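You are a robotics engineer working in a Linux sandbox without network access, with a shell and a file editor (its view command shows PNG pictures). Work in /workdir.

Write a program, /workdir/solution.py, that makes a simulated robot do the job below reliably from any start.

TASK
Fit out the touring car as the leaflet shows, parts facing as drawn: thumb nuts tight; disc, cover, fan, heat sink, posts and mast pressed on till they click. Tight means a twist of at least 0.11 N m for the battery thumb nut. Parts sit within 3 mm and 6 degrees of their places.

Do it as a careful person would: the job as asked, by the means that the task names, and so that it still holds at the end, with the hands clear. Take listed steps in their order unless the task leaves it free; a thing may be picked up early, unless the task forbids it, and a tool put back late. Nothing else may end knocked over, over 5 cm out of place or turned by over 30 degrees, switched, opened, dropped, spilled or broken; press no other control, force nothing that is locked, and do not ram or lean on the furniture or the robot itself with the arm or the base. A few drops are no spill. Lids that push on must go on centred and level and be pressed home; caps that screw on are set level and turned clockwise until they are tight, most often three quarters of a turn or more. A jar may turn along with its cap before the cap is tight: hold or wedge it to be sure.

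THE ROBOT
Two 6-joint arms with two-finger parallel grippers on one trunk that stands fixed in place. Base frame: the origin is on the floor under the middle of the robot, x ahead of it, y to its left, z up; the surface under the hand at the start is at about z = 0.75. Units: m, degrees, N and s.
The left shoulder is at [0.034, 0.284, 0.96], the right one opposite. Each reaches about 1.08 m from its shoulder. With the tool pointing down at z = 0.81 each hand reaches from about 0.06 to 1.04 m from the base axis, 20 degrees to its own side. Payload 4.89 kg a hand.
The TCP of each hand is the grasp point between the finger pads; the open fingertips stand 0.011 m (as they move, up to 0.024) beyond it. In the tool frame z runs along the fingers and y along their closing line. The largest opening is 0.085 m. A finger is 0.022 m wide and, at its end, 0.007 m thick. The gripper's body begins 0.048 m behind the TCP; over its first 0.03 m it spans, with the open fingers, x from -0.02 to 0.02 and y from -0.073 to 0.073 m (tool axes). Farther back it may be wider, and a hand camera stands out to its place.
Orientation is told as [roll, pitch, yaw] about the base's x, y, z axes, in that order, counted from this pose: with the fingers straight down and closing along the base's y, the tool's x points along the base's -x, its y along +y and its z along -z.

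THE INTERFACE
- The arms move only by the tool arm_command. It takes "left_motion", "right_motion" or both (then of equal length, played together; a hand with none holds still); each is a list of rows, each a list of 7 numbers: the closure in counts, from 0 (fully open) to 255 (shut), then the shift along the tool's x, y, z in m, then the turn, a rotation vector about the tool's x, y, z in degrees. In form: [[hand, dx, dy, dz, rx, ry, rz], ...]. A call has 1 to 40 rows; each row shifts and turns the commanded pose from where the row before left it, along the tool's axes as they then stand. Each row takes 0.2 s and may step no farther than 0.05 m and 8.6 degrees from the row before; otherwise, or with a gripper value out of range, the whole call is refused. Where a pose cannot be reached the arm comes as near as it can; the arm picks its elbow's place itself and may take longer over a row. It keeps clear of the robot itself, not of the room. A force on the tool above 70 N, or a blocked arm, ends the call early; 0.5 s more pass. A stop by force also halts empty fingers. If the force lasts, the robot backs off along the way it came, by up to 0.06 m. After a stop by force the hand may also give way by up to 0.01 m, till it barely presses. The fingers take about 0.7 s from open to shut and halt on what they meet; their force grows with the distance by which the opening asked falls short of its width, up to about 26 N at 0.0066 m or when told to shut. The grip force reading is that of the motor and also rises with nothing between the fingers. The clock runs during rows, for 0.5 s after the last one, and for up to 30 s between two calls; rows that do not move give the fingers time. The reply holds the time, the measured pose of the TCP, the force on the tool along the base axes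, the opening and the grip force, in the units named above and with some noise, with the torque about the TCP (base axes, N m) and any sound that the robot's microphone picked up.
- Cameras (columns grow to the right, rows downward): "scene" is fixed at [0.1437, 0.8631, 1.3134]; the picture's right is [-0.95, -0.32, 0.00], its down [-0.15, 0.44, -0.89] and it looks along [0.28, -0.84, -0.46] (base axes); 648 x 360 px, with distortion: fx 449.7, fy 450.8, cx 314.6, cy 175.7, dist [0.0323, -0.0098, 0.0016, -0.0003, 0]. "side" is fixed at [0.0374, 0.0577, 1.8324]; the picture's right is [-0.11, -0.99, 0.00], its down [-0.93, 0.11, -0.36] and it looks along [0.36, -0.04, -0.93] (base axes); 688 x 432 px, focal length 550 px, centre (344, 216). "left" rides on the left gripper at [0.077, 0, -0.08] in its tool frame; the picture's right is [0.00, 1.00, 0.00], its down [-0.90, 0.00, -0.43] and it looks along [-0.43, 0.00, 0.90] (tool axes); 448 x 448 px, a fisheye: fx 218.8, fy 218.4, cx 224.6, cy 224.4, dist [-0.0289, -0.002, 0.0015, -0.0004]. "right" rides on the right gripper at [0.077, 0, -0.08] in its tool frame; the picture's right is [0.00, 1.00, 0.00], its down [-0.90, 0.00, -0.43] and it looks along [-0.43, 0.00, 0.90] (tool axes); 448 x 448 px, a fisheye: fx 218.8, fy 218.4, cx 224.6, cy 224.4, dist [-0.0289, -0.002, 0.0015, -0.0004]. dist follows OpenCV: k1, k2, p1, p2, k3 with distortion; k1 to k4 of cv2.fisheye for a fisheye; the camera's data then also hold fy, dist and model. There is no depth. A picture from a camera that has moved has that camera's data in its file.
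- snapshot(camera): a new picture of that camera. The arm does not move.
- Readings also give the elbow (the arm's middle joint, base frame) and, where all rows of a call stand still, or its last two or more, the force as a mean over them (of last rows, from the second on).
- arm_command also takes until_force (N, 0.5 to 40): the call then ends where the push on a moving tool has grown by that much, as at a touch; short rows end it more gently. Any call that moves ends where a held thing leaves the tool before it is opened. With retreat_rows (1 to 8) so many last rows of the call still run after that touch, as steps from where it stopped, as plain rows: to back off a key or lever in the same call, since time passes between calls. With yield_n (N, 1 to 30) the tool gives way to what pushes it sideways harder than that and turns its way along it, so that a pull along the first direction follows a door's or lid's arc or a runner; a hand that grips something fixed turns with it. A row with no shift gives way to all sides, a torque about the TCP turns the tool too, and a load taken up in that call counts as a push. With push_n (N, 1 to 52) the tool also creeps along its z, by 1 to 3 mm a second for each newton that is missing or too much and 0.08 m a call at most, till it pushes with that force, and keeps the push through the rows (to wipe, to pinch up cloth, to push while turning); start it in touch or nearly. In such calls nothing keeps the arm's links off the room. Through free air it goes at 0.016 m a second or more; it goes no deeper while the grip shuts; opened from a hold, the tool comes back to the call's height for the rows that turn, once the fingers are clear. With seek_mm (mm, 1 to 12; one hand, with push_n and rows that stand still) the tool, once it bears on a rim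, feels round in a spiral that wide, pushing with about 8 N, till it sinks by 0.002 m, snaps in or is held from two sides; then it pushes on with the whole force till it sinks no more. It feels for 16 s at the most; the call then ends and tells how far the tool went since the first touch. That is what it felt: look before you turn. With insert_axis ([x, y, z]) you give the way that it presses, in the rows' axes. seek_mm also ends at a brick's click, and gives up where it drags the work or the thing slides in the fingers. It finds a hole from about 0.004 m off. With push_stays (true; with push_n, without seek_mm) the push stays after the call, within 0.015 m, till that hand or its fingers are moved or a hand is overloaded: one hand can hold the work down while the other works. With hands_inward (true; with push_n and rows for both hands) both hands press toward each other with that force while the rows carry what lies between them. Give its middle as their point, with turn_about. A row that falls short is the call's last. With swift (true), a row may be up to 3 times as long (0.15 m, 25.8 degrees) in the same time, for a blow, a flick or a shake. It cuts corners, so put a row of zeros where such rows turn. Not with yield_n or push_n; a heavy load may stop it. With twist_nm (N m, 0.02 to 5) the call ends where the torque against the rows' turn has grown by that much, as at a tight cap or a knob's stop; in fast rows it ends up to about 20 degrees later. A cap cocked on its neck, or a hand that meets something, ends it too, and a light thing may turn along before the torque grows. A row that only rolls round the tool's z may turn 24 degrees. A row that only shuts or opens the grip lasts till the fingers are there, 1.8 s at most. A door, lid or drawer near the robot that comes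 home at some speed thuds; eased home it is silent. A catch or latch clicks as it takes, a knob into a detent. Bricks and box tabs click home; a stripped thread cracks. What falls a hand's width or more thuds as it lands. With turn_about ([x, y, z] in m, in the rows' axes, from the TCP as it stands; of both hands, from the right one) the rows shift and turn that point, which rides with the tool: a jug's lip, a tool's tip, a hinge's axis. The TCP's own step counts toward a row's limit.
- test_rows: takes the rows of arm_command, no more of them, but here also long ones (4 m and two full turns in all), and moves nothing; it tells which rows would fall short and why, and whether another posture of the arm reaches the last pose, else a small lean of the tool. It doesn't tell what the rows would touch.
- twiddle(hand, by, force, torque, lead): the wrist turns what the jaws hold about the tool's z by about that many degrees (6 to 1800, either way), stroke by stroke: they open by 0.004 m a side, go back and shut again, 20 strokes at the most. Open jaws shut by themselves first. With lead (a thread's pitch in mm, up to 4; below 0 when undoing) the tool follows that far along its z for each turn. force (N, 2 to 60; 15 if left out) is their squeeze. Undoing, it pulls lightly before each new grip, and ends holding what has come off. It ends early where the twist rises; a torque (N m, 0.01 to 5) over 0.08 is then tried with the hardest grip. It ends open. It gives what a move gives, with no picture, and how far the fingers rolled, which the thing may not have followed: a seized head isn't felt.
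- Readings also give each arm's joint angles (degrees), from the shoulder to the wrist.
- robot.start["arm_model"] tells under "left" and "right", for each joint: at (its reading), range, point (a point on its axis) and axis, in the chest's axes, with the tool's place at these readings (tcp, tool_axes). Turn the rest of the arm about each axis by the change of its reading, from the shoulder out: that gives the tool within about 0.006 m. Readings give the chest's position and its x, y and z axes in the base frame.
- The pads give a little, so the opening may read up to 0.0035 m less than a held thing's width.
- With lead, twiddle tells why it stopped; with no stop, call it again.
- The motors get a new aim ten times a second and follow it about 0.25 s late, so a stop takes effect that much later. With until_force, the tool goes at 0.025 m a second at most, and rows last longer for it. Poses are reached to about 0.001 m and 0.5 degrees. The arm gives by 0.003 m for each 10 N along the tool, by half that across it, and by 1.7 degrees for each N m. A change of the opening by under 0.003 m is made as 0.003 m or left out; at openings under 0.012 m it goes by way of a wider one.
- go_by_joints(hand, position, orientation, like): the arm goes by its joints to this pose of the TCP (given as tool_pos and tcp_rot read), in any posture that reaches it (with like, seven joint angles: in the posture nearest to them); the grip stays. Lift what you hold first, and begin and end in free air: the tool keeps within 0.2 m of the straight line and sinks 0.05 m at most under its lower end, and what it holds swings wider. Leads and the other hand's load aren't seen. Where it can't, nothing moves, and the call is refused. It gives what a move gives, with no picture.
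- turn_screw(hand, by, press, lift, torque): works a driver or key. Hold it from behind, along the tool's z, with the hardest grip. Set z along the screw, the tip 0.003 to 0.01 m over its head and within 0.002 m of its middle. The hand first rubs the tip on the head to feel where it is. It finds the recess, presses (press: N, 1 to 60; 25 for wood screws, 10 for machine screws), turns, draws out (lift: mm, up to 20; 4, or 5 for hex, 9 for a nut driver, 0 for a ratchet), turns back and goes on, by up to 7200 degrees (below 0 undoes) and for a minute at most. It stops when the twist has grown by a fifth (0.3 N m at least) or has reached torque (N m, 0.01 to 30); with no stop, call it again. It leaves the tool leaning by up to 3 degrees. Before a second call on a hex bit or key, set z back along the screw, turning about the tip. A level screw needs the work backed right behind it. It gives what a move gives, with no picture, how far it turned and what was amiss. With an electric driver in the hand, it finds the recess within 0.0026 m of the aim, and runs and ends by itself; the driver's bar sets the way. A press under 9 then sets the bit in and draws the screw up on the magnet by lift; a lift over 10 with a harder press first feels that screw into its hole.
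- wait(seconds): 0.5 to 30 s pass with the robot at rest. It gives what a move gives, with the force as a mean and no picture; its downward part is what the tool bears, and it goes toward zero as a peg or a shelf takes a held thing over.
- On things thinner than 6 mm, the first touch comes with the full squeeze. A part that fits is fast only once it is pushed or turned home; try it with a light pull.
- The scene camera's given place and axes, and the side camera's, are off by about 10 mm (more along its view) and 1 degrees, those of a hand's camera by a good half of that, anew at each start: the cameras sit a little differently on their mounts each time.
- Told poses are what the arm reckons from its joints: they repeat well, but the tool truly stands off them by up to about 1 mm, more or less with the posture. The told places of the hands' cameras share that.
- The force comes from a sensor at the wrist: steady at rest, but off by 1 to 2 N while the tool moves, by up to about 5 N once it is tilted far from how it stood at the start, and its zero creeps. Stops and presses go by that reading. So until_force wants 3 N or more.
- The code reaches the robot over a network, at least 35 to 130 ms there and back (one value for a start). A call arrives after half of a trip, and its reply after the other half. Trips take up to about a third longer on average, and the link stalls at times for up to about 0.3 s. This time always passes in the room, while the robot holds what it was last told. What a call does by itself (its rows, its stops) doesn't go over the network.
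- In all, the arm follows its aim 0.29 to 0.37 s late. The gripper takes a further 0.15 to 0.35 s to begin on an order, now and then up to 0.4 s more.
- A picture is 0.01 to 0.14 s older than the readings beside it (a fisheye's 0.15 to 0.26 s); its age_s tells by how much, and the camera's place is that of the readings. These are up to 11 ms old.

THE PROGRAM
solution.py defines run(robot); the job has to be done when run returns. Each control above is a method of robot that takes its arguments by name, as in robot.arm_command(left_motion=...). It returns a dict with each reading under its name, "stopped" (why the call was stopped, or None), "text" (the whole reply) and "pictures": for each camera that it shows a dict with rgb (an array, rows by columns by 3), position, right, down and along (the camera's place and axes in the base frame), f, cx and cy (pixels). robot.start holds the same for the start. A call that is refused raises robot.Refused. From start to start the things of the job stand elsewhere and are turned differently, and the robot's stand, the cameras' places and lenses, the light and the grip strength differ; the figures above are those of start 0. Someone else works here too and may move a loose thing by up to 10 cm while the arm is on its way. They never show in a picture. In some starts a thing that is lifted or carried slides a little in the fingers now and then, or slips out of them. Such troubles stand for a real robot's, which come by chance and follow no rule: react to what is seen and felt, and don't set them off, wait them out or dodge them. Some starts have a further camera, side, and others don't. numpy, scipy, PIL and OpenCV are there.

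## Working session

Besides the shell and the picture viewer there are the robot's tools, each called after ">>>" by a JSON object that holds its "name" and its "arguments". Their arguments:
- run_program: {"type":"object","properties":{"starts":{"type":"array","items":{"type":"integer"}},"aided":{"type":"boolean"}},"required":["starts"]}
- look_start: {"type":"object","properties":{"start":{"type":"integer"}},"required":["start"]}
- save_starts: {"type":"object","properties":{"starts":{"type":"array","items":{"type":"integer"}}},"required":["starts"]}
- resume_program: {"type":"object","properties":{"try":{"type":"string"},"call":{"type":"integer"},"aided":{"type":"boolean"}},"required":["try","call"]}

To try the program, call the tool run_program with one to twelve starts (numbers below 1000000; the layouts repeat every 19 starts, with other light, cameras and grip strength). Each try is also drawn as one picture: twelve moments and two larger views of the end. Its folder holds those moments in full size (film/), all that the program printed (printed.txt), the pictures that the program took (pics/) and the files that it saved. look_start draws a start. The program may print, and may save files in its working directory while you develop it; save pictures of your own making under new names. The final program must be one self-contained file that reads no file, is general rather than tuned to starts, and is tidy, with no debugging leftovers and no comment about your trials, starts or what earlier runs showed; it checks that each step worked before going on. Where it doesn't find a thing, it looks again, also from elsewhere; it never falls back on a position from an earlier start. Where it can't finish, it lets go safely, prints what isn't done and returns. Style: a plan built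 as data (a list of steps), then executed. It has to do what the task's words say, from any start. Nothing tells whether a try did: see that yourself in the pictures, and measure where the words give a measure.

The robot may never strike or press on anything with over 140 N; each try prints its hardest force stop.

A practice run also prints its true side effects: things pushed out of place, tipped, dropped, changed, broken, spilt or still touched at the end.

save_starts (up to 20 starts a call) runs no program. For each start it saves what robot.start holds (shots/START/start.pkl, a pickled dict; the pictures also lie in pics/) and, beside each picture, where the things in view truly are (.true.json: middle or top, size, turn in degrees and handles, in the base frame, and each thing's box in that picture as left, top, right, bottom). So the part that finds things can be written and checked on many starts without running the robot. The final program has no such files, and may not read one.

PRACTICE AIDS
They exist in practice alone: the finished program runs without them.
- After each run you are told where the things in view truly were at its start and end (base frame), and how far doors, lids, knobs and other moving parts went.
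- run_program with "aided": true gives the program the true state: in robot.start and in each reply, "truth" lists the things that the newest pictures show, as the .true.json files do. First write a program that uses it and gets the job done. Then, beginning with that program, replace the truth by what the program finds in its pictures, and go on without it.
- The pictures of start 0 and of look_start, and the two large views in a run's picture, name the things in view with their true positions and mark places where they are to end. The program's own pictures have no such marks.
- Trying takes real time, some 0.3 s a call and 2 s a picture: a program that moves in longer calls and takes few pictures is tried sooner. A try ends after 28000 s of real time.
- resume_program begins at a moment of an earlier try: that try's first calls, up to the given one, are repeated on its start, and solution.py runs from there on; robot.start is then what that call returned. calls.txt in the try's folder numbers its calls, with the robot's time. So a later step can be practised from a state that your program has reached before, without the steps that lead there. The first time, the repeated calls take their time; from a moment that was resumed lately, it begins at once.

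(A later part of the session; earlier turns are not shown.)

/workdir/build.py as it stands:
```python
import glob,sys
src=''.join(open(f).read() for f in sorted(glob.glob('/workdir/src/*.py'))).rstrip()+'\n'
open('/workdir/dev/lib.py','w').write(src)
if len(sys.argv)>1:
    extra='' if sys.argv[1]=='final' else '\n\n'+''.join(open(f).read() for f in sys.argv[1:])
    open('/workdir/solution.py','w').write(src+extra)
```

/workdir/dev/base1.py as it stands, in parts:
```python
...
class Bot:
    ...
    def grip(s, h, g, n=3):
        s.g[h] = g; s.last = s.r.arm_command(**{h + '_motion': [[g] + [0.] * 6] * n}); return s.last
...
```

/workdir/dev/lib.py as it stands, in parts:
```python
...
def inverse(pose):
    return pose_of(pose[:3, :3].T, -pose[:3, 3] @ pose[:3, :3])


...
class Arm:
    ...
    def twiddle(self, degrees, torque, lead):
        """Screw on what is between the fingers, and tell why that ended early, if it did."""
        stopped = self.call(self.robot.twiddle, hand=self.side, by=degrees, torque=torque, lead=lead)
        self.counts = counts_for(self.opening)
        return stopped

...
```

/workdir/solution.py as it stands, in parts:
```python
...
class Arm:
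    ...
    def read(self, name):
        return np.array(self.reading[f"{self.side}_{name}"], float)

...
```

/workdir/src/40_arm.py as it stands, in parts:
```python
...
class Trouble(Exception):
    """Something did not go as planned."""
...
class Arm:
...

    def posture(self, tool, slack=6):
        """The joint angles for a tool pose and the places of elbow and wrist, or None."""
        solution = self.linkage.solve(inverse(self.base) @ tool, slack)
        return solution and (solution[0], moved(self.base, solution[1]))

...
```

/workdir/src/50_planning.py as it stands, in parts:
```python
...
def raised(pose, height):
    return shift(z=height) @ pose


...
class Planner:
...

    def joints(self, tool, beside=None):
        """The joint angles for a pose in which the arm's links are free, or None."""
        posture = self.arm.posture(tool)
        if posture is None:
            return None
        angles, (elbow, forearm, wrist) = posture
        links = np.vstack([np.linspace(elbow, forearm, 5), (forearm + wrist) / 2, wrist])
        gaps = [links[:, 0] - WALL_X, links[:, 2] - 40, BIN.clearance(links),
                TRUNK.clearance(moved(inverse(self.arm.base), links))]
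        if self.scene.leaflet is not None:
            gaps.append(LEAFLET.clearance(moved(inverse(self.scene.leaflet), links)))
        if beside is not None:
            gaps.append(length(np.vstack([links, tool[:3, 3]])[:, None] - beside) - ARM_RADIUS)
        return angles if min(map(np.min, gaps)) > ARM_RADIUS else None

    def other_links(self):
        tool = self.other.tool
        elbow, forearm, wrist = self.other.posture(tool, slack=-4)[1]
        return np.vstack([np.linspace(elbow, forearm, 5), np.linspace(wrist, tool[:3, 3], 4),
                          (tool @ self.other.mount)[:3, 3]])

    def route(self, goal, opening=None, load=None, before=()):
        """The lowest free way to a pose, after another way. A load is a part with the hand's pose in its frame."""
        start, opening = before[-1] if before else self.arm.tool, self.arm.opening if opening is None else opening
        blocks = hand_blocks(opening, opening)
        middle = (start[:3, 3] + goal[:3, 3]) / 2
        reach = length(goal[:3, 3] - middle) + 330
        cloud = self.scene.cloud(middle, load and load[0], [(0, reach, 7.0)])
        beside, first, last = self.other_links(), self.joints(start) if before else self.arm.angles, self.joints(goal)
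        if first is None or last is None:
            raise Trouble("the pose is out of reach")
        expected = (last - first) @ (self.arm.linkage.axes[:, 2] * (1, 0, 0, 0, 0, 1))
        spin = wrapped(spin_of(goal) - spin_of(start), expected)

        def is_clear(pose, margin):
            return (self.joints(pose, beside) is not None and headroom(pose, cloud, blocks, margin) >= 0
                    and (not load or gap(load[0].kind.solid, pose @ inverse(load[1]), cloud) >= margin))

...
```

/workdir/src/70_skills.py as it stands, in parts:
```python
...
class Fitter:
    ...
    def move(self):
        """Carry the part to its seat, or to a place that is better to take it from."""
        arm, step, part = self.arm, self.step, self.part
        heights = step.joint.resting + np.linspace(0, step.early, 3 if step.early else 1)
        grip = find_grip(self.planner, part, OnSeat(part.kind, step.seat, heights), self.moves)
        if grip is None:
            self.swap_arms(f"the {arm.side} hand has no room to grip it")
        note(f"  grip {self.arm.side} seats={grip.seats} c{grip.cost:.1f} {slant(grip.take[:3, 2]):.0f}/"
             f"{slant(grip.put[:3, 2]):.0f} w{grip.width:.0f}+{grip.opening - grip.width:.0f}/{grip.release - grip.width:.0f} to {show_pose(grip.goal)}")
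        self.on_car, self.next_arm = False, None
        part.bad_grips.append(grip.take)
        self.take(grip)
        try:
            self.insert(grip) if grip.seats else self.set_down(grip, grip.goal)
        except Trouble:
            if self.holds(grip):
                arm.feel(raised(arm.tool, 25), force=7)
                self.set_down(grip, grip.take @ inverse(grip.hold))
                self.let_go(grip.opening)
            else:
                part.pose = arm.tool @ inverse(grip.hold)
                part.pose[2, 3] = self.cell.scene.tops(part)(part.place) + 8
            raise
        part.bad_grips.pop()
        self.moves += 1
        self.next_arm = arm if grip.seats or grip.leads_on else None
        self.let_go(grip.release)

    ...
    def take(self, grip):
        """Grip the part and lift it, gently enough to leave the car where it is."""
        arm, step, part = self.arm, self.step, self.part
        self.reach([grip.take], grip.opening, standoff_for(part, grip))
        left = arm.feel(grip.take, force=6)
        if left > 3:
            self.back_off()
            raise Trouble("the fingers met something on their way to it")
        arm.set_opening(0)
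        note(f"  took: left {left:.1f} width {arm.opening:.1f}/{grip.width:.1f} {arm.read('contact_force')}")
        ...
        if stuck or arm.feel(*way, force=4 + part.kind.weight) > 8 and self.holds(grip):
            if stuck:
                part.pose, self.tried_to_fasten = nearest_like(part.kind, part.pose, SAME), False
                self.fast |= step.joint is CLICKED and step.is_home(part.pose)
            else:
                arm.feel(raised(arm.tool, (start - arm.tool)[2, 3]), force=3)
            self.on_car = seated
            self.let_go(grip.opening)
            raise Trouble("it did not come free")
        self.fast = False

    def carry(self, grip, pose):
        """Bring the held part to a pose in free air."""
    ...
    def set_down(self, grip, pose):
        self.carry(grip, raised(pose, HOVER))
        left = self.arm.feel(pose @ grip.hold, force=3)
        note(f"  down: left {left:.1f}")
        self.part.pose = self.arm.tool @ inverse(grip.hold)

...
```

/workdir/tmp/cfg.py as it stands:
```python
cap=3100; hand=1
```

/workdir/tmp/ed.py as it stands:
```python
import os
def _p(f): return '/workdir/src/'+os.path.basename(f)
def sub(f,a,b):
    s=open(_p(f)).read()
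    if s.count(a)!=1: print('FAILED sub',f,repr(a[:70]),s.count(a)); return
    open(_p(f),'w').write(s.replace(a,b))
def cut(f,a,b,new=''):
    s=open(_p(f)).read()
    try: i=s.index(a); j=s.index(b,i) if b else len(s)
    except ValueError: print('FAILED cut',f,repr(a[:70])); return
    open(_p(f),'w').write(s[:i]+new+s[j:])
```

```bash
cd /workdir && PYTHONPATH=tmp python3 - <<'E'
from ed import *
p='50_planning.py'
sub(p,'''    def joints(self, tool, beside=None):''','''    def joints(self, tool, beside=None, slack=7):''')
sub(p,'''posture = self.arm.posture(tool)
''','''posture = self.arm.posture(tool, slack)
''')
sub(p,'''        beside, first, last = self.other_links(), self.joints(start) if before else self.arm.angles, self.joints(goal)
''','''        beside, last = self.other_links(), self.joints(goal, slack=4)
        first = self.joints(start, slack=4) if before else self.arm.angles
''')
sub(p,'''self.joints(pose, beside) is not None and headroom''','''self.joints(pose, beside, 4) is not None and headroom''')
sub('40_arm.py','def posture(self, tool, slack=6):','def posture(self, tool, slack):')
k='70_skills.py'
sub(k,'''        self.take(grip)
        try:''','''        origin = self.take(grip)
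        try:''')
sub(k,'''self.set_down(grip, grip.take @ inverse(grip.hold))''','''self.set_down(grip, origin)''')
sub(k,'''gently enough to leave the car where it is."""''','''gently enough to leave the car where it is; tell where it could be put back."""''')
sub(k,'''            raise Trouble("it did not come free")
        self.fast = False
''','''            raise Trouble("it did not come free")
        self.fast = False
        return raised(way[0], (start - way[0])[2, 3]) @ inverse(grip.hold)
''')
E
./all2 tmp/grip.py "0 1 2 5 7 9" "12 14 16 17 18 3" 2>&1 | cut -c1-420
```

```text
0 40s 23m rece(38) >c2.2 19/30 w30+10/10(0) c0.7 0/0 w22+10/10 | heat(179) >c19.4 29/60 w26+7/10(90) c4.4 45/45 w26+10/10 | thum(178) >c20.3 58/30 w16+7/7(90) c7.3 30/60 w16+7/4 e5 6s | post(90) c6.3 45/45 w13+7/10 e4 | post(89) c9.2 29/60 w13+7/4 e4 | post(89) c5.7 44/45 w13+7/10 e4 | post(89) c5.5 59/30 w13+7/10 e4
1 35s 24m spee(1) >c0.7 1/0 w34+7/10(0) c0.7 0/0 w32+10/10 | rece(48) >c1.4 18/30 w22+10/10(0) c0.7 0/0 w22+10/10 | fan(90) >c3.9 45/30 w25+10/10(15) c0.8 0/0 w25+10/10 | post(90) >c30.1 0/0 w7+10/10(90) c7.9 30/60 w13+4/7 e4 7s | post(89) c7.2 29/60 w13+7/7 e4 | post(89) c4.7 59/30 w13+7/10 | post(89) c7.5 29/60 w13+7/4 e4
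2 42s 23m moto(105) >c8.4 30/60 w60+4/10(15) c1.2 15/0 w60+10/10 | thum(179)B >c20.2 59/30 w16+7/7(90) c7.4 30/60 w16+7/4 e5 13s | post(90) >c30.1 0/0 w7+10/10(90) c6.0 45/45 w13+7/10 e4 6s | post(89) c7.0 29/60 w13+7/7 e4 | post(89) c7.8 29/60 w13+4/7 e4
5 27s 22m serv(90) >c3.2 30/60 w40+10/10(0) c0.1 0/0 w20+10/10 | tran(3) >c0.7 3/0 w17+10/10(0) c1.2 0/0 w24+10/10 | post(90) c10.4 30/60 w13+4/4 e4 | post(89) >c7.1 44/45 w13+4/7(0) c0.7 0/0 w7+10/10
7 38s 26m spee(1) >c1.3 16/15 w34+10/10(0) c0.7 0/0 w32+10/10 | tran(88) >c4.5 13/45 w17+10/10(30) c1.2 0/0 w24+10/10 | post(88) >c28.6 2/0 w13+10/10(90) c6.0 45/45 w13+7/10 e4 6s | post(92) >c28.8 2/0 w13+10/10(90) c6.0 45/45 w13+7/10 e4 6s | post(89) >c30.0 1/0 w46+10/10(90) c10.3 30/60 w13+7/4 e4 | post(89) >c6.3 59/30 w13+7/4(0) c0.7 0/0 w7+10/10
9 28s 23m moto(85) >c3.7 55/30 w60+10/10(0) c0.9 0/0 w60+10/10 | spee(89) >c4.3 14/45 w34+10/10(30) c0.7 0/0 w32+10/10 | foam(90) >c7.3 0/45 w18+10/10(45) c2.2 0/0 w36+10/10 e10 | post(89) c6.4 44/45 w13+7/10 e4 | post(89) c7.7 44/45 w13+7/4 e4
12 56s 28m moto(155) >c16.4 5/60 w60+10/10(90) >c7.3 0/60 w60+10/10(30) c1.5 30/0 w60+10/10 | rece(1)B >c1.0 1/0 w30+10/10(0) c0.7 0/0 w22+10/10 | serv(88) >c2.1 28/60 w40+10/10(0) c0.1 0/0 w20+10/10 | fan(89) >c4.0 14/60 w25+10/10(15) c0.8 0/0 w25+10/10 | bump(123) >c11.5 36/45 w3+10/10(45) c0.5 0/0 w7+10/10 | thum(89) >c5.7 1/60 w16+10/7(30) c0.8 0/0 w16+10/10 e5 9s | post(89) c6.4 44/45 w13+7/10 e4 | post(90) c6.0
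14 41s 25m moto(112) >c7.7 22/60 w60+10/10(30) c1.4 30/0 w60+10/10 | rece(1) >c0.1 1/0 w30+10/10(0) c0.6 0/0 w22+10/10 | disc(179) >c38.2 1/0 w20+10/10(180) >c21.2 60/30 w20+4/10(90) c8.0 30/60 w20+4/4 11s | foam(37) >c5.3 54/45 w36+7/10(0) c2.3 0/0 w36+10/10 e10 | post(89) c5.8 44/45 w13+7/10 e4 | post(89) c8.0 29/60 w13+4/7 e4 | post(89) c7.7 44/45 w13+7/4 e4
16 38s 23m spee(88)B >c3.2 28/45 w34+10/10(15) c0.7 0/0 w32+10/10 | cove(1) >c4.5 14/15 w37+4/10(0) c0.2 0/0 w29+10/10 | tran(2) >c0.5 2/0 w17+10/10(0) c1.2 0/0 w24+10/10 | batt(9)BB c1.1 8/15 w47+10/10 | bump(1) c4.9 1/0 w27+7/7 e4 | post(89) c8.0 29/60 w13+4/7 e4 | post(87) c5.7 57/30 w13+4/10 e4 | post(89) c7.5 29/60 w13+4/7 e4 | post(90) c8.4 30/60 w13+4/4 e4
17 65s 26m rece(0) >c0.4 0/0 w30+10/10(0) c0.7 0/0 w22+10/10 | serv(92) >c34.0 2/0 w40+7/10(90) >c2.8 45/45 w40+10/7(0) c0.1 0/0 w20+10/10 | cove(1) >c5.5 14/15 w37+19/10(0) c0.2 0/0 w29+10/10 15s | batt(10)BB c0.9 5/15 w47+10/10 | thum(179)BB >c20.2 61/30 w16+7/7(90) c3.6 60/30 w16+7/10 e5 15s | thum(92) >c5.1 2/60 w16+10/10(30) c0.8 0/0 w16+10/10 e5 7s | post(88) c6.0 43/45 w13+7/10 e4 | post(89) c6.4 44/45 w13+7/1
18 28s 23m serv(97) >c29.1 7/0 w40+10/10(90) >c3.4 15/60 w40+10/10(15) c0.1 0/0 w20+10/10 | disc(86) c7.6 26/60 w20+4/4 | foam(0) >c6.2 15/15 w36+4/10(0) c2.2 0/0 w36+10/10 e10 | post(88) c5.6 43/45 w13+7/10 e4 | post(89) c5.5 44/45 w13+7/10 e4
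3 31s 16m rece(180) >c17.0 30/60 w22+10/10(90) >c3.2 45/30 w22+10/10(15) c0.7 0/0 w22+10/10 | foam(42) c5.4 42/0 w36+7/10 e5 | post(90) c6.9 30/60 w13+7/7 e4 | post(89) c5.0 59/30 w13+7/10 e2 | post(89) >c31.6 1/0 w46+7/10(90) >c7.2 45/45 w13+4/7(0) c0.6 0/0 w7+10/10 9s | post(90) c6.5 60/30 w7+7/10
```

```bash
cd /workdir && echo "cap=3500; hand=1" > tmp/cfg.py && rm -f tmp/stop && python3 build.py dev/x_dev.py && python3 -c "import ast;ast.parse(open('solution.py').read())" && (python3 -m pyflakes solution.py 2>/dev/null | head)
```

```text
(no output)
```

>>> {"name": "run_program", "arguments": {"starts": [38,39,40,43,45,54,56,30,31,36,3,23], "aided": true}}

```text
start 38: the program ran to its end; ended at 1897 s after 1050 calls; force stops 0; side effects: none; picture: runs/018_start38/film.png
truly, at the start (base frame, m): car servo middle [0.689, 0.243, 0.77], turned -32.0 degrees; car receiver middle [0.327, 0.227, 0.767], turned -120.0 degrees; car speed controller middle [0.476, 0.236, 0.776], turned 165.0 degrees; car motor middle [0.356, -0.333, 0.784], turned 85.0 degrees; race battery middle [0.308, -0.175, 0.77], turned 81.0 degrees; battery strap middle [0.383, -0.1, 0.772], turned -90.0 degrees; foam bumper middle [0.644, 0.064, 0.775], turned 176.0 degrees; bumper plate middle [0.37, 0.078, 0.772], turned 65.0 degrees; lap transponder middle [0.386, -0.204, 0.772], turned 82.0 degrees; servo disc middle [0.495, 0.366, 0.77], turned -45.0 degrees; receiver cover middle [0.64, 0.322, 0.772], turned 32.0 degrees; cooling fan middle [0.634, 0.21, 0.771], turned 129.0 degrees; motor heat sink middle [0.68, -0.313, 0.758], turned 4.0 degrees; battery thumb nut middle [0.428, -0.17, 0.771], turned -119.0 degrees; battery thumb nut middle [0.558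, -0.216, 0.771], turned -80.0 degrees; body shell post middle [0.449, 0.379, 0.773], turned -12.0 degrees
truly, at the end (base frame, m): car servo middle [0.507, 0.097, 0.815], turned -90.0 degrees; car receiver middle [0.507, 0.046, 0.803], turned -90.0 degrees; car speed controller middle [0.507, 0.0, 0.805], turned 90.0 degrees; car motor middle [0.516, -0.048, 0.813], turned -90.0 degrees; race battery middle [0.576, 0.025, 0.807], turned -90.0 degrees; battery strap middle [0.576, 0.024, 0.826], turned -90.0 degrees; foam bumper middle [0.543, 0.217, 0.804], turned -89.0 degrees; bumper plate middle [0.543, 0.209, 0.819], turned 91.0 degrees; lap transponder middle [0.578, 0.11, 0.801], turned 90.0 degrees; servo disc middle [0.507, 0.107, 0.836], turned -49.0 degrees; receiver cover middle [0.507, 0.046, 0.809], turned 90.0 degrees; cooling fan middle [0.507, 0.0, 0.819], turned -180.0 degrees; motor heat sink middle [0.511, -0.048, 0.83], turned 90.0 degrees; battery thumb nut middle [0.576, 0.085, 0.829], turned -166.0 degrees; battery thumb nut middle [0.576, -0.035, 0.829], turned -93.0 degrees; body shell post middle [0.571, -0.125, 0.865], turned 108.0 degrees

start 39: the program ran to its end; ended at 1822 s after 1005 calls; force stops 0; side effects: none; picture: runs/018_start39/film.png
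truly, at the start (base frame, m): car servo middle [0.495, 0.229, 0.786], turned -103.0 degrees; car receiver middle [0.713, 0.211, 0.766], turned 14.0 degrees; car speed controller middle [0.72, 0.282, 0.76], turned -102.0 degrees; car motor middle [0.556, -0.407, 0.768], turned 104.0 degrees; race battery middle [0.552, -0.197, 0.778], turned 28.0 degrees; battery strap middle [0.433, -0.1, 0.772], turned -90.0 degrees; foam bumper middle [0.425, 0.175, 0.775], turned 0.0 degrees; bumper plate middle [0.495, -0.004, 0.772], turned 13.0 degrees; lap transponder middle [0.493, -0.286, 0.772], turned 101.0 degrees; servo disc middle [0.58, 0.234, 0.77], turned 103.0 degrees; receiver cover middle [0.614, 0.304, 0.772], turned 66.0 degrees; cooling fan middle [0.72, 0.333, 0.762], turned 90.0 degrees; motor heat sink middle [0.657, -0.378, 0.767], turned -124.0 degrees; battery thumb nut middle [0.468, -0.17, 0.771], turned 103.0 degrees; battery thumb nut middle [0.348, -0.009, 0.755], turned -8.0 degrees; body shell post middle [0.49, 0.358, 0.773], turned -11.0 degrees
truly, at the end (base frame, m): car servo middle [0.557, 0.097, 0.815], turned -90.0 degrees; car receiver middle [0.557, 0.046, 0.803], turned 90.0 degrees; car speed controller middle [0.557, 0.0, 0.805], turned -90.0 degrees; car motor middle [0.566, -0.048, 0.813], turned -89.0 degrees; race battery middle [0.626, 0.026, 0.807], turned -90.0 degrees; battery strap middle [0.626, 0.025, 0.826], turned -90.0 degrees; foam bumper middle [0.592, 0.217, 0.804], turned -90.0 degrees; bumper plate middle [0.592, 0.209, 0.819], turned 90.0 degrees; lap transponder middle [0.629, 0.11, 0.801], turned -90.0 degrees; servo disc middle [0.557, 0.107, 0.836], turned 88.0 degrees; receiver cover middle [0.557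, 0.046, 0.809], turned 90.0 degrees; cooling fan middle [0.557, 0.0, 0.819], turned 90.0 degrees; motor heat sink middle [0.561, -0.048, 0.83], turned 90.0 degrees; battery thumb nut middle [0.626, -0.035, 0.829], turned 60.0 degrees; battery thumb nut middle [0.626, 0.085, 0.829], turned -33.0 degrees; body shell post middle [0.623, 0.209, 0.839], turned 87.0 degrees

start 40: the program ran to its end; ended at 1778 s after 976 calls; force stops 0; side effects: none; picture: runs/018_start40/film.png
truly, at the start (base frame, m): car servo middle [0.586, 0.272, 0.786], turned 155.0 degrees; car receiver middle [0.582, 0.344, 0.774], turned -139.0 degrees; car speed controller middle [0.802, 0.313, 0.76], turned -15.0 degrees; car motor middle [0.811, -0.204, 0.768], turned 63.0 degrees; race battery middle [0.606, -0.315, 0.778], turned -91.0 degrees; battery strap middle [0.467, -0.154, 0.772], turned -89.0 degrees; foam bumper middle [0.453, 0.18, 0.775], turned -154.0 degrees; bumper plate middle [0.471, -0.013, 0.772], turned -17.0 degrees; lap transponder middle [0.503, -0.297, 0.772], turned 31.0 degrees; servo disc middle [0.749, 0.358, 0.77], turned 178.0 degrees; receiver cover middle [0.732, 0.284, 0.772], turned 110.0 degrees; cooling fan middle [0.541, 0.217, 0.771], turned -102.0 degrees; motor heat sink middle [0.749, -0.174, 0.774], turned 93.0 degrees; battery thumb nut middle [0.516, -0.178, 0.771], turned -15.0 degrees; battery thumb nut middle [0.422, -0.167, 0.755], turned 173.0 degrees; body shell post middle [0.533, 0.313, 0.773], turned -82.0 degrees
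truly, at the end (base frame, m): car servo middle [0.607, 0.096, 0.815], turned -90.0 degrees; car receiver middle [0.606, 0.045, 0.803], turned -90.0 degrees; car speed controller middle [0.607, -0.001, 0.805], turned -90.0 degrees; car motor middle [0.616, -0.049, 0.813], turned -90.0 degrees; race battery middle [0.675, 0.024, 0.807], turned -90.0 degrees; battery strap middle [0.675, 0.024, 0.826], turned -90.0 degrees; foam bumper middle [0.643, 0.217, 0.804], turned -90.0 degrees; bumper plate middle [0.643, 0.209, 0.819], turned -90.0 degrees; lap transponder middle [0.679, 0.109, 0.801], turned 90.0 degrees; servo disc middle [0.607, 0.106, 0.836], turned 171.0 degrees; receiver cover middle [0.607, 0.046, 0.809], turned 90.0 degrees; cooling fan middle [0.607, -0.001, 0.819], turned -90.0 degrees; motor heat sink middle [0.611, -0.048, 0.83], turned 90.0 degrees; battery thumb nut middle [0.676, 0.085, 0.829], turned 55.0 degrees; battery thumb nut middle [0.676, -0.035, 0.829], turned -155.0 degrees; body shell post middle [0.673, 0.209, 0.839], turned 51.0 degrees

start 43: the program ran to its end; ended at 2315 s after 1206 calls; force stops 0; side effects: none; picture: runs/018_start43/film.png
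truly, at the start (base frame, m): car servo middle [0.448, 0.279, 0.76], turned -128.0 degrees; car receiver middle [0.626, 0.186, 0.774], turned -26.0 degrees; car speed controller middle [0.591, -0.028, 0.776], turned 148.0 degrees; car motor middle [0.833, -0.315, 0.774], turned -89.0 degrees; race battery middle [0.678, -0.413, 0.778], turned 4.0 degrees; battery strap middle [0.503, -0.182, 0.772], turned -4.0 degrees; foam bumper middle [0.498, 0.125, 0.775], turned -23.0 degrees; bumper plate middle [0.467, 0.014, 0.766], turned -65.0 degrees; lap transponder middle [0.469, -0.311, 0.756], turned 116.0 degrees; servo disc middle [0.839, 0.244, 0.754], turned 44.0 degrees; receiver cover middle [0.744, 0.277, 0.772], turned -172.0 degrees; cooling fan middle [0.633, 0.272, 0.771], turned 21.0 degrees; motor heat sink middle [0.793, -0.235, 0.774], turned -84.0 degrees; battery thumb nut middle [0.635, -0.29, 0.771], turned -135.0 degrees; battery thumb nut middle [0.481, -0.379, 0.755], turned 98.0 degrees; body shell post middle [0.57, 0.24, 0.789], turned -90.0 degrees
truly, at the end (base frame, m): car servo middle [0.657, 0.047, 0.815], turned -90.0 degrees; car receiver middle [0.657, -0.004, 0.803], turned -90.0 degrees; car speed controller middle [0.657, -0.051, 0.805], turned 90.0 degrees; car motor middle [0.665, -0.098, 0.813], turned -90.0 degrees; race battery middle [0.725, -0.025, 0.807], turned -90.0 degrees; battery strap middle [0.726, -0.026, 0.826], turned 89.0 degrees; foam bumper middle [0.693, 0.167, 0.804], turned -91.0 degrees; bumper plate middle [0.693, 0.159, 0.819], turned -91.0 degrees; lap transponder middle [0.729, 0.059, 0.801], turned 90.0 degrees; servo disc middle [0.657, 0.057, 0.836], turned 12.0 degrees; receiver cover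 middle [0.657, -0.004, 0.809], turned 90.0 degrees; cooling fan middle [0.657, -0.051, 0.819], turned 0.0 degrees; motor heat sink middle [0.661, -0.098, 0.83], turned -91.0 degrees; battery thumb nut middle [0.726, 0.035, 0.829], turned -90.0 degrees; battery thumb nut middle [0.726, -0.085, 0.829], turned 112.0 degrees; body shell post middle [0.663, 0.159, 0.839], turned -86.0 degrees

start 45: the program ran to its end; ended at 1888 s after 1040 calls; force stops 0; side effects: none; picture: runs/018_start45/film.png
truly, at the start (base frame, m): car servo middle [0.829, 0.224, 0.77], turned 127.0 degrees; car receiver middle [0.646, 0.277, 0.774], turned 6.0 degrees; car speed controller middle [0.596, -0.101, 0.776], turned -107.0 degrees; car motor middle [0.733, -0.24, 0.784], turned 84.0 degrees; race battery middle [0.498, -0.386, 0.778], turned -113.0 degrees; battery strap middle [0.66, -0.399, 0.772], turned -114.0 degrees; foam bumper middle [0.462, 0.085, 0.759], turned -10.0 degrees; bumper plate middle [0.533, -0.01, 0.772], turned 0.0 degrees; lap transponder middle [0.799, -0.442, 0.762], turned -167.0 degrees; servo disc middle [0.814, 0.12, 0.754], turned 39.0 degrees; receiver cover middle [0.822, 0.304, 0.764], turned -27.0 degrees; cooling fan middle [0.736, 0.242, 0.771], turned -97.0 degrees; motor heat sink middle [0.859, -0.311, 0.758], turned 117.0 degrees; battery thumb nut middle [0.598, -0.263, 0.771], turned -176.0 degrees; battery thumb nut middle [0.522, -0.301, 0.771], turned 35.0 degrees; body shell post middle [0.595, 0.203, 0.773], turned -104.0 degrees
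truly, at the end (base frame, m): car servo middle [0.657, 0.047, 0.815], turned -90.0 degrees; car receiver middle [0.657, -0.004, 0.803], turned -90.0 degrees; car speed controller middle [0.657, -0.05, 0.805], turned -90.0 degrees; car motor middle [0.666, -0.098, 0.813], turned -90.0 degrees; race battery middle [0.725, -0.025, 0.807], turned -90.0 degrees; battery strap middle [0.726, -0.025, 0.826], turned -90.0 degrees; foam bumper middle [0.693, 0.167, 0.804], turned -90.0 degrees; bumper plate middle [0.693, 0.158, 0.819], turned 90.0 degrees; lap transponder middle [0.729, 0.06, 0.801], turned 90.0 degrees; servo disc middle [0.657, 0.057, 0.836], turned 67.0 degrees; receiver cover middle [0.657, -0.004, 0.809], turned -90.0 degrees; cooling fan middle [0.657, -0.05, 0.819], turned -90.0 degrees; motor heat sink middle [0.661, -0.098, 0.83], turned -90.0 degrees; battery thumb nut middle [0.726, 0.035, 0.829], turned 136.0 degrees; battery thumb nut middle [0.726, -0.085, 0.829], turned -4.0 degrees; body shell post middle [0.663, 0.159, 0.839], turned 139.0 degrees

start 54: the program ran to its end; ended at 2551 s after 1401 calls; force stops 0; side effects: none; picture: runs/018_start54/film.png
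truly, at the start (base frame, m): car servo middle [0.737, 0.4, 0.786], turned -139.0 degrees; car receiver middle [0.769, 0.292, 0.758], turned -160.0 degrees; car speed controller middle [0.407, 0.079, 0.766], turned -107.0 degrees; car motor middle [0.805, -0.224, 0.768], turned -1.0 degrees; race battery middle [0.6, -0.373, 0.771], turned 113.0 degrees; battery strap middle [0.486, -0.071, 0.772], turned 56.0 degrees; foam bumper middle [0.513, 0.21, 0.775], turned -56.0 degrees; bumper plate middle [0.763, -0.043, 0.756], turned 179.0 degrees; lap transponder middle [0.662, -0.129, 0.772], turned 14.0 degrees; servo disc middle [0.796, 0.355, 0.754], turned -7.0 degrees; receiver cover middle [0.722, 0.238, 0.772], turned 177.0 degrees; cooling fan middle [0.73, 0.125, 0.771], turned 170.0 degrees; motor heat sink middle [0.468, -0.24, 0.774], turned 89.0 degrees; battery thumb nut middle [0.582, -0.09, 0.771], turned 1.0 degrees; battery thumb nut middle [0.716, -0.362, 0.755], turned -31.0 degrees; body shell post middle [0.522, 0.359, 0.774], turned 66.0 degrees
truly, at the end (base frame, m): car servo middle [0.607, 0.146, 0.815], turned -90.0 degrees; car receiver middle [0.607, 0.096, 0.803], turned -90.0 degrees; car speed controller middle [0.607, 0.049, 0.805], turned -90.0 degrees; car motor middle [0.616, 0.001, 0.813], turned -90.0 degrees; race battery middle [0.676, 0.075, 0.807], turned -90.0 degrees; battery strap middle [0.676, 0.074, 0.826], turned 90.0 degrees; foam bumper middle [0.643, 0.267, 0.804], turned -90.0 degrees; bumper plate middle [0.643, 0.259, 0.819], turned 90.0 degrees; lap transponder middle [0.679, 0.159, 0.801], turned -90.0 degrees; servo disc middle [0.607, 0.156, 0.836], turned -3.0 degrees; receiver cover middle [0.607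, 0.095, 0.809], turned -90.0 degrees; cooling fan middle [0.607, 0.049, 0.819], turned -90.0 degrees; motor heat sink middle [0.611, 0.001, 0.83], turned 90.0 degrees; battery thumb nut middle [0.676, 0.135, 0.829], turned -27.0 degrees; battery thumb nut middle [0.676, 0.015, 0.829], turned -44.0 degrees; body shell post middle [0.673, 0.259, 0.839], turned 22.0 degrees

start 56: the program ran to its end; ended at 2238 s after 1203 calls; force stops 0; side effects: none; picture: runs/018_start56/film.png
truly, at the start (base frame, m): car servo middle [0.734, 0.004, 0.76], turned 65.0 degrees; car receiver middle [0.59, 0.286, 0.774], turned -94.0 degrees; car speed controller middle [0.44, 0.103, 0.776], turned 159.0 degrees; car motor middle [0.588, -0.17, 0.784], turned 147.0 degrees; race battery middle [0.395, -0.168, 0.778], turned 169.0 degrees; battery strap middle [0.397, -0.052, 0.772], turned -107.0 degrees; foam bumper middle [0.364, 0.226, 0.759], turned -6.0 degrees; bumper plate middle [0.367, 0.096, 0.756], turned -160.0 degrees; lap transponder middle [0.685, -0.354, 0.756], turned -38.0 degrees; servo disc middle [0.705, 0.414, 0.76], turned 92.0 degrees; receiver cover middle [0.457, 0.263, 0.772], turned -68.0 degrees; cooling fan middle [0.43, 0.188, 0.771], turned -170.0 degrees; motor heat sink middle [0.614, -0.258, 0.774], turned 24.0 degrees; battery thumb nut middle [0.474, -0.146, 0.771], turned -46.0 degrees; battery thumb nut middle [0.713, -0.171, 0.755], turned 7.0 degrees; body shell post middle [0.47, 0.34, 0.789], turned -90.0 degrees
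truly, at the end (base frame, m): car servo middle [0.557, 0.146, 0.815], turned -91.0 degrees; car receiver middle [0.557, 0.096, 0.803], turned -90.0 degrees; car speed controller middle [0.557, 0.049, 0.805], turned 90.0 degrees; car motor middle [0.566, 0.002, 0.813], turned -90.0 degrees; race battery middle [0.626, 0.074, 0.807], turned -90.0 degrees; battery strap middle [0.626, 0.074, 0.826], turned -90.0 degrees; foam bumper middle [0.579, 0.376, 0.775], turned -91.0 degrees; bumper plate middle [0.367, 0.096, 0.756], turned -160.0 degrees; lap transponder middle [0.629, 0.16, 0.801], turned -90.0 degrees; servo disc middle [0.557, 0.156, 0.836], turned 147.0 degrees; receiver cover middle [0.557, 0.096, 0.809], turned -90.0 degrees; cooling fan middle [0.557, 0.049, 0.819], turned 90.0 degrees; motor heat sink middle [0.561, 0.002, 0.83], turned 89.0 degrees; battery thumb nut middle [0.626, 0.135, 0.829], turned -104.0 degrees; battery thumb nut middle [0.626, 0.015, 0.829], turned -12.0 degrees; body shell post middle [0.62, -0.075, 0.865], turned -179.0 degrees

start 30: the program ran to its end; ended at 2097 s after 1103 calls; force stops 0; side effects: none; picture: runs/018_start30/film.png
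truly, at the start (base frame, m): car servo middle [0.671, 0.2, 0.77], turned 78.0 degrees; car receiver middle [0.321, 0.363, 0.758], turned -20.0 degrees; car speed controller middle [0.662, 0.128, 0.769], turned -91.0 degrees; car motor middle [0.635, -0.36, 0.768], turned 55.0 degrees; race battery middle [0.489, -0.276, 0.778], turned -91.0 degrees; battery strap middle [0.359, -0.199, 0.772], turned -87.0 degrees; foam bumper middle [0.381, 0.24, 0.775], turned 88.0 degrees; bumper plate middle [0.429, 0.082, 0.772], turned -56.0 degrees; lap transponder middle [0.399, -0.297, 0.772], turned -4.0 degrees; servo disc middle [0.424, 0.153, 0.77], turned 55.0 degrees; receiver cover middle [0.661, 0.307, 0.767], turned 69.0 degrees; cooling fan middle [0.688, 0.385, 0.755], turned 137.0 degrees; motor heat sink middle [0.324, -0.077, 0.766], turned 37.0 degrees; battery thumb nut middle [0.468, -0.127, 0.771], turned -115.0 degrees; battery thumb nut middle [0.31, 0.011, 0.755], turned -88.0 degrees; body shell post middle [0.457, 0.313, 0.773], turned 18.0 degrees
truly, at the end (base frame, m): car servo middle [0.507, 0.147, 0.815], turned -90.0 degrees; car receiver middle [0.507, 0.097, 0.803], turned -90.0 degrees; car speed controller middle [0.507, 0.05, 0.805], turned -90.0 degrees; car motor middle [0.516, 0.002, 0.813], turned -90.0 degrees; race battery middle [0.576, 0.075, 0.807], turned -90.0 degrees; battery strap middle [0.576, 0.075, 0.826], turned -90.0 degrees; foam bumper middle [0.543, 0.267, 0.804], turned -90.0 degrees; bumper plate middle [0.543, 0.259, 0.819], turned -90.0 degrees; lap transponder middle [0.579, 0.16, 0.801], turned 90.0 degrees; servo disc middle [0.507, 0.157, 0.836], turned 85.0 degrees; receiver cover middle [0.507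, 0.096, 0.809], turned 90.0 degrees; cooling fan middle [0.507, 0.05, 0.819], turned 90.0 degrees; motor heat sink middle [0.511, 0.002, 0.83], turned 90.0 degrees; battery thumb nut middle [0.576, 0.135, 0.829], turned -73.0 degrees; battery thumb nut middle [0.576, 0.015, 0.829], turned -123.0 degrees; body shell post middle [0.513, 0.259, 0.839], turned -162.0 degrees

start 31: the program ran to its end; ended at 2166 s after 1178 calls; force stops 0; side effects: none; picture: runs/018_start31/film.png
truly, at the start (base frame, m): car servo middle [0.441, 0.228, 0.76], turned 65.0 degrees; car receiver middle [0.839, 0.051, 0.758], turned -79.0 degrees; car speed controller middle [0.77, 0.153, 0.776], turned -4.0 degrees; car motor middle [0.868, -0.29, 0.768], turned 164.0 degrees; race battery middle [0.719, -0.513, 0.772], turned 52.0 degrees; battery strap middle [0.511, -0.238, 0.772], turned -109.0 degrees; foam bumper middle [0.529, 0.051, 0.775], turned -53.0 degrees; bumper plate middle [0.464, -0.074, 0.756], turned 4.0 degrees; lap transponder middle [0.445, -0.262, 0.756], turned 60.0 degrees; servo disc middle [0.856, 0.179, 0.754], turned -65.0 degrees; receiver cover middle [0.775, 0.252, 0.772], turned -86.0 degrees; cooling fan middle [0.478, 0.156, 0.762], turned -97.0 degrees; motor heat sink middle [0.795, -0.389, 0.774], turned 57.0 degrees; battery thumb nut middle [0.638, -0.235, 0.771], turned 83.0 degrees; battery thumb nut middle [0.79, -0.28, 0.773], turned 152.0 degrees; body shell post middle [0.588, 0.235, 0.773], turned -104.0 degrees
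truly, at the end (base frame, m): car servo middle [0.657, -0.003, 0.815], turned -90.0 degrees; car receiver middle [0.657, -0.054, 0.803], turned -90.0 degrees; car speed controller middle [0.657, -0.101, 0.805], turned -90.0 degrees; car motor middle [0.666, -0.148, 0.813], turned -90.0 degrees; race battery middle [0.726, -0.076, 0.807], turned -90.0 degrees; battery strap middle [0.726, -0.075, 0.826], turned -90.0 degrees; foam bumper middle [0.694, 0.117, 0.804], turned -90.0 degrees; bumper plate middle [0.693, 0.108, 0.819], turned 90.0 degrees; lap transponder middle [0.729, 0.009, 0.801], turned 90.0 degrees; servo disc middle [0.657, 0.007, 0.836], turned -73.0 degrees; receiver cover middle [0.657, -0.054, 0.809], turned -90.0 degrees; cooling fan middle [0.657, -0.101, 0.819], turned -180.0 degrees; motor heat sink middle [0.661, -0.148, 0.83], turned 90.0 degrees; battery thumb nut middle [0.726, -0.015, 0.829], turned 64.0 degrees; battery thumb nut middle [0.726, -0.135, 0.829], turned -47.0 degrees; body shell post middle [0.721, -0.225, 0.865], turned -130.0 degrees

start 36: the program ran to its end; ended at 2013 s after 1070 calls; force stops 0; side effects: none; picture: runs/018_start36/film.png
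truly, at the start (base frame, m): car servo middle [0.828, 0.407, 0.76], turned -2.0 degrees; car receiver middle [0.825, 0.248, 0.758], turned -61.0 degrees; car speed controller middle [0.461, 0.169, 0.76], turned 143.0 degrees; car motor middle [0.694, -0.372, 0.768], turned 78.0 degrees; race battery middle [0.596, -0.372, 0.771], turned 98.0 degrees; battery strap middle [0.66, -0.211, 0.772], turned 105.0 degrees; foam bumper middle [0.534, 0.252, 0.775], turned 178.0 degrees; bumper plate middle [0.53, 0.024, 0.772], turned 171.0 degrees; lap transponder middle [0.532, -0.094, 0.772], turned 7.0 degrees; servo disc middle [0.495, 0.387, 0.77], turned -66.0 degrees; receiver cover middle [0.766, 0.255, 0.772], turned 1.0 degrees; cooling fan middle [0.603, 0.115, 0.771], turned -53.0 degrees; motor heat sink middle [0.518, -0.268, 0.774], turned 44.0 degrees; battery thumb nut middle [0.599, -0.114, 0.771], turned 51.0 degrees; battery thumb nut middle [0.484, -0.167, 0.757], turned -91.0 degrees; body shell post middle [0.614, 0.385, 0.773], turned -12.0 degrees
truly, at the end (base frame, m): car servo middle [0.656, 0.146, 0.815], turned -90.0 degrees; car receiver middle [0.657, 0.095, 0.803], turned 90.0 degrees; car speed controller middle [0.657, 0.05, 0.805], turned 90.0 degrees; car motor middle [0.666, 0.002, 0.813], turned -90.0 degrees; race battery middle [0.726, 0.074, 0.807], turned -90.0 degrees; battery strap middle [0.726, 0.075, 0.826], turned 90.0 degrees; foam bumper middle [0.693, 0.266, 0.804], turned -90.0 degrees; bumper plate middle [0.692, 0.259, 0.819], turned 90.0 degrees; lap transponder middle [0.729, 0.159, 0.801], turned 90.0 degrees; servo disc middle [0.656, 0.156, 0.836], turned -107.0 degrees; receiver cover middle [0.657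, 0.095, 0.809], turned 90.0 degrees; cooling fan middle [0.657, 0.05, 0.819], turned 0.0 degrees; motor heat sink middle [0.661, 0.001, 0.83], turned 90.0 degrees; battery thumb nut middle [0.726, 0.135, 0.829], turned 99.0 degrees; battery thumb nut middle [0.726, 0.015, 0.829], turned -74.0 degrees; body shell post middle [0.662, 0.258, 0.839], turned 144.0 degrees

start 3: the program ran to its end; ended at 2190 s after 1197 calls; force stops 0; side effects: none; picture: runs/018_start3/film.png
truly, at the start (base frame, m): car servo middle [0.842, 0.066, 0.77], turned 94.0 degrees; car receiver middle [0.449, -0.005, 0.758], turned -124.0 degrees; car speed controller middle [0.775, 0.181, 0.776], turned -27.0 degrees; car motor middle [0.457, -0.241, 0.768], turned -162.0 degrees; race battery middle [0.799, -0.356, 0.778], turned 10.0 degrees; battery strap middle [0.556, -0.191, 0.772], turned 94.0 degrees; foam bumper middle [0.479, 0.207, 0.769], turned -179.0 degrees; bumper plate middle [0.482, 0.052, 0.769], turned -108.0 degrees; lap transponder middle [0.667, -0.437, 0.758], turned -10.0 degrees; servo disc middle [0.746, 0.261, 0.77], turned 92.0 degrees; receiver cover middle [0.833, 0.152, 0.756], turned -29.0 degrees; cooling fan middle [0.826, 0.254, 0.755], turned 168.0 degrees; motor heat sink middle [0.509, -0.358, 0.774], turned -75.0 degrees; battery thumb nut middle [0.599, -0.236, 0.771], turned -73.0 degrees; battery thumb nut middle [0.477, -0.312, 0.755], turned -161.0 degrees; body shell post middle [0.554, 0.292, 0.773], turned 10.0 degrees
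truly, at the end (base frame, m): car servo middle [0.657, 0.047, 0.815], turned -90.0 degrees; car receiver middle [0.657, -0.004, 0.803], turned 90.0 degrees; car speed controller middle [0.657, -0.05, 0.805], turned -90.0 degrees; car motor middle [0.666, -0.098, 0.813], turned -90.0 degrees; race battery middle [0.726, -0.024, 0.807], turned -90.0 degrees; battery strap middle [0.726, -0.025, 0.826], turned 90.0 degrees; foam bumper middle [0.692, 0.167, 0.804], turned -90.0 degrees; bumper plate middle [0.692, 0.159, 0.819], turned -90.0 degrees; lap transponder middle [0.728, 0.06, 0.801], turned 90.0 degrees; servo disc middle [0.657, 0.057, 0.835], turned 87.0 degrees; receiver cover middle [0.657, -0.004, 0.809], turned -90.0 degrees; cooling fan middle [0.657, -0.05, 0.819], turned 90.0 degrees; motor heat sink middle [0.661, -0.098, 0.83], turned -90.0 degrees; battery thumb nut middle [0.726, 0.035, 0.829], turned -91.0 degrees; battery thumb nut middle [0.726, -0.085, 0.829], turned -135.0 degrees; body shell post middle [0.721, -0.175, 0.865], turned 175.0 degrees
solution.py:2211: UserWarning: Gimbal lock detected. Setting third angle to zero since it is not possible to uniquely determine all angles.
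  self.move()

start 23: the program ran to its end; ended at 2264 s after 1246 calls; force stops 0; side effects: none; picture: runs/018_start23/film.png
truly, at the start (base frame, m): car servo middle [0.794, 0.317, 0.786], turned 91.0 degrees; car receiver middle [0.663, 0.277, 0.774], turned 87.0 degrees; car speed controller middle [0.491, 0.143, 0.776], turned -79.0 degrees; car motor middle [0.494, -0.272, 0.784], turned 115.0 degrees; race battery middle [0.483, -0.182, 0.777], turned -5.0 degrees; battery strap middle [0.65, -0.417, 0.772], turned 0.0 degrees; foam bumper middle [0.466, 0.024, 0.759], turned -2.0 degrees; bumper plate middle [0.557, -0.048, 0.772], turned -57.0 degrees; lap transponder middle [0.798, -0.455, 0.756], turned -169.0 degrees; servo disc middle [0.794, 0.179, 0.77], turned -66.0 degrees; receiver cover middle [0.755, 0.242, 0.772], turned 6.0 degrees; cooling fan middle [0.597, 0.054, 0.771], turned -70.0 degrees; motor heat sink middle [0.526, -0.41, 0.774], turned 66.0 degrees; battery thumb nut middle [0.587, -0.171, 0.771], turned -134.0 degrees; battery thumb nut middle [0.71, -0.351, 0.771], turned -16.0 degrees; body shell post middle [0.579, 0.289, 0.773], turned 12.0 degrees
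truly, at the end (base frame, m): car servo middle [0.657, 0.046, 0.815], turned -90.0 degrees; car receiver middle [0.657, -0.005, 0.803], turned 90.0 degrees; car speed controller middle [0.657, -0.05, 0.805], turned -90.0 degrees; car motor middle [0.666, -0.099, 0.813], turned -90.0 degrees; race battery middle [0.726, -0.025, 0.807], turned -90.0 degrees; battery strap middle [0.726, -0.025, 0.826], turned 90.0 degrees; foam bumper middle [0.693, 0.167, 0.804], turned -90.0 degrees; bumper plate middle [0.693, 0.159, 0.819], turned -90.0 degrees; lap transponder middle [0.729, 0.06, 0.801], turned -90.0 degrees; servo disc middle [0.657, 0.056, 0.836], turned -64.0 degrees; receiver cover middle [0.657, -0.004, 0.809], turned -90.0 degrees; cooling fan middle [0.657, -0.05, 0.819], turned 0.0 degrees; motor heat sink middle [0.661, -0.098, 0.83], turned 90.0 degrees; battery thumb nut middle [0.726, 0.035, 0.829], turned -157.0 degrees; battery thumb nut middle [0.726, -0.085, 0.829], turned -34.0 degrees; body shell post middle [0.723, 0.159, 0.839], turned 26.0 degrees
```

```bash
cd /workdir
for s in 38 39 40 43 45 54 56 30 31 36 3 23; do echo "== $s $(grep -h agreement runs/018_start$s/log.txt | awk '{print $5}' | paste -sd' ')"; awk '/^[0-9]+ [0-9]+ [a-z]/{p=$3} /TROUBLE|RESULT|GAVE| pop|crack/{print p": "$0}' runs/018_start$s/log.txt | sed 's/  */ /g; s/TROUBLE //; s/the fingers //; s/arm did not arrive: stopped in//' | cut -c1-85 | head -12; done
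```

```text
== 38 0.77 0.78
foam: 467 692 it did not come free 
post: 1050 1897 RESULT all parts are fitted
== 39 0.74 0.77
post: 1005 1822 RESULT all parts are fitted
== 40 0.76 0.73
post: 976 1778 RESULT all parts are fitted
== 43 0.73 0.72
post: 866 1700 met something on their way to it 
post: 888 1736 met something on their way to it 
post: 912 1787 met something on their way to it 
post: 939 1839 met something on their way to it 
post: 963 1890 met something on their way to it 
post: 990 1929 met something on their way to it 
post: 1017 1982 met something on their way to it 
post: 1020 1992 GAVE UP
post: 1138 2192 the left arm did not arrive: it fell short 
post: 1206 2315 RESULT all parts are fitted
== 45 0.76 0.74
post: 1040 1888 RESULT all parts are fitted
== 54 0.78 0.77
cover: 383 568 it did not come free 
cover: 410 608 it did not come free 
cover: 439 655 it did not come free 
cover: 468 704 it did not come free 
cover: 497 751 it did not come free 
cover: 526 797 it did not come free 
foam: 653 1019 it did not come free 
foam: 680 1056 it did not come free 
foam: 709 1098 it did not come free 
foam: 738 1141 it did not come free 
post: 1326 2431 the left arm did not arrive: it fell short 
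post: 1398 2542 the left arm did not arrive: it fell short 
== 56 0.75 0.77
speed: 184 294 it did not go in 
foam: 693 1035 the left hand has no room to grip it 
foam: 705 1059 the right hand has no room to grip it 
foam: 717 1084 the left hand has no room to grip it 
foam: 729 1108 the right hand has no room to grip it 
foam: 741 1133 the left hand has no room to grip it 
foam: 753 1157 the right hand has no room to grip it 
foam: 765 1184 the left hand has no room to grip it 
foam: 768 1194 GAVE UP
foam: 1127 2074 the left hand has no room to grip it 
foam: 1140 2101 the right hand has no room to grip it 
foam: 1152 2128 the left hand has no room to grip it 
== 30 0.76 0.78
strap: 702 1107 the right  row 7 (right hand): the held thing left the tool; the comm
strap: 726 1135 it slipped out of 
strap: 754 1176 the right  row 4 (right hand): the held thing left the tool; the comm
post: 1015 1935 > z=69.9 F=[0. 2. 0.] w=20.0 pop
post: 1103 2097 RESULT all parts are fitted
== 31 0.75 0.73
post: 1178 2166 RESULT all parts are fitted
== 36 0.79 0.79
post: 1070 2013 RESULT all parts are fitted
== 3 0.76
foam: 431 613 it did not come free 
foam: 504 749 it did not go in 
transponder: 617 920 did not close on it 
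transponder: 649 958 the left hand has no room to grip it 
battery: 738 1139 the left hand has no room to grip it 
post: 1197 2190 RESULT all parts are fitted
== 23 0.76 0.78
cover: 352 526 it slipped out of 
foam: 439 658 met something on their way to it 
foam: 461 689 met something on their way to it 
foam: 485 734 met something on their way to it 
foam: 509 776 met something on their way to it 
foam: 533 821 met something on their way to it 
foam: 557 866 met something on their way to it 
foam: 583 911 did not close on it 
foam: 586 921 GAVE UP
battery: 651 1014 the right  row 8 (right hand): the held thing left the tool; the co
post: 1006 1890 the left arm did not arrive: it fell short 
post: 1246 2264 RESULT all parts are fitted
```

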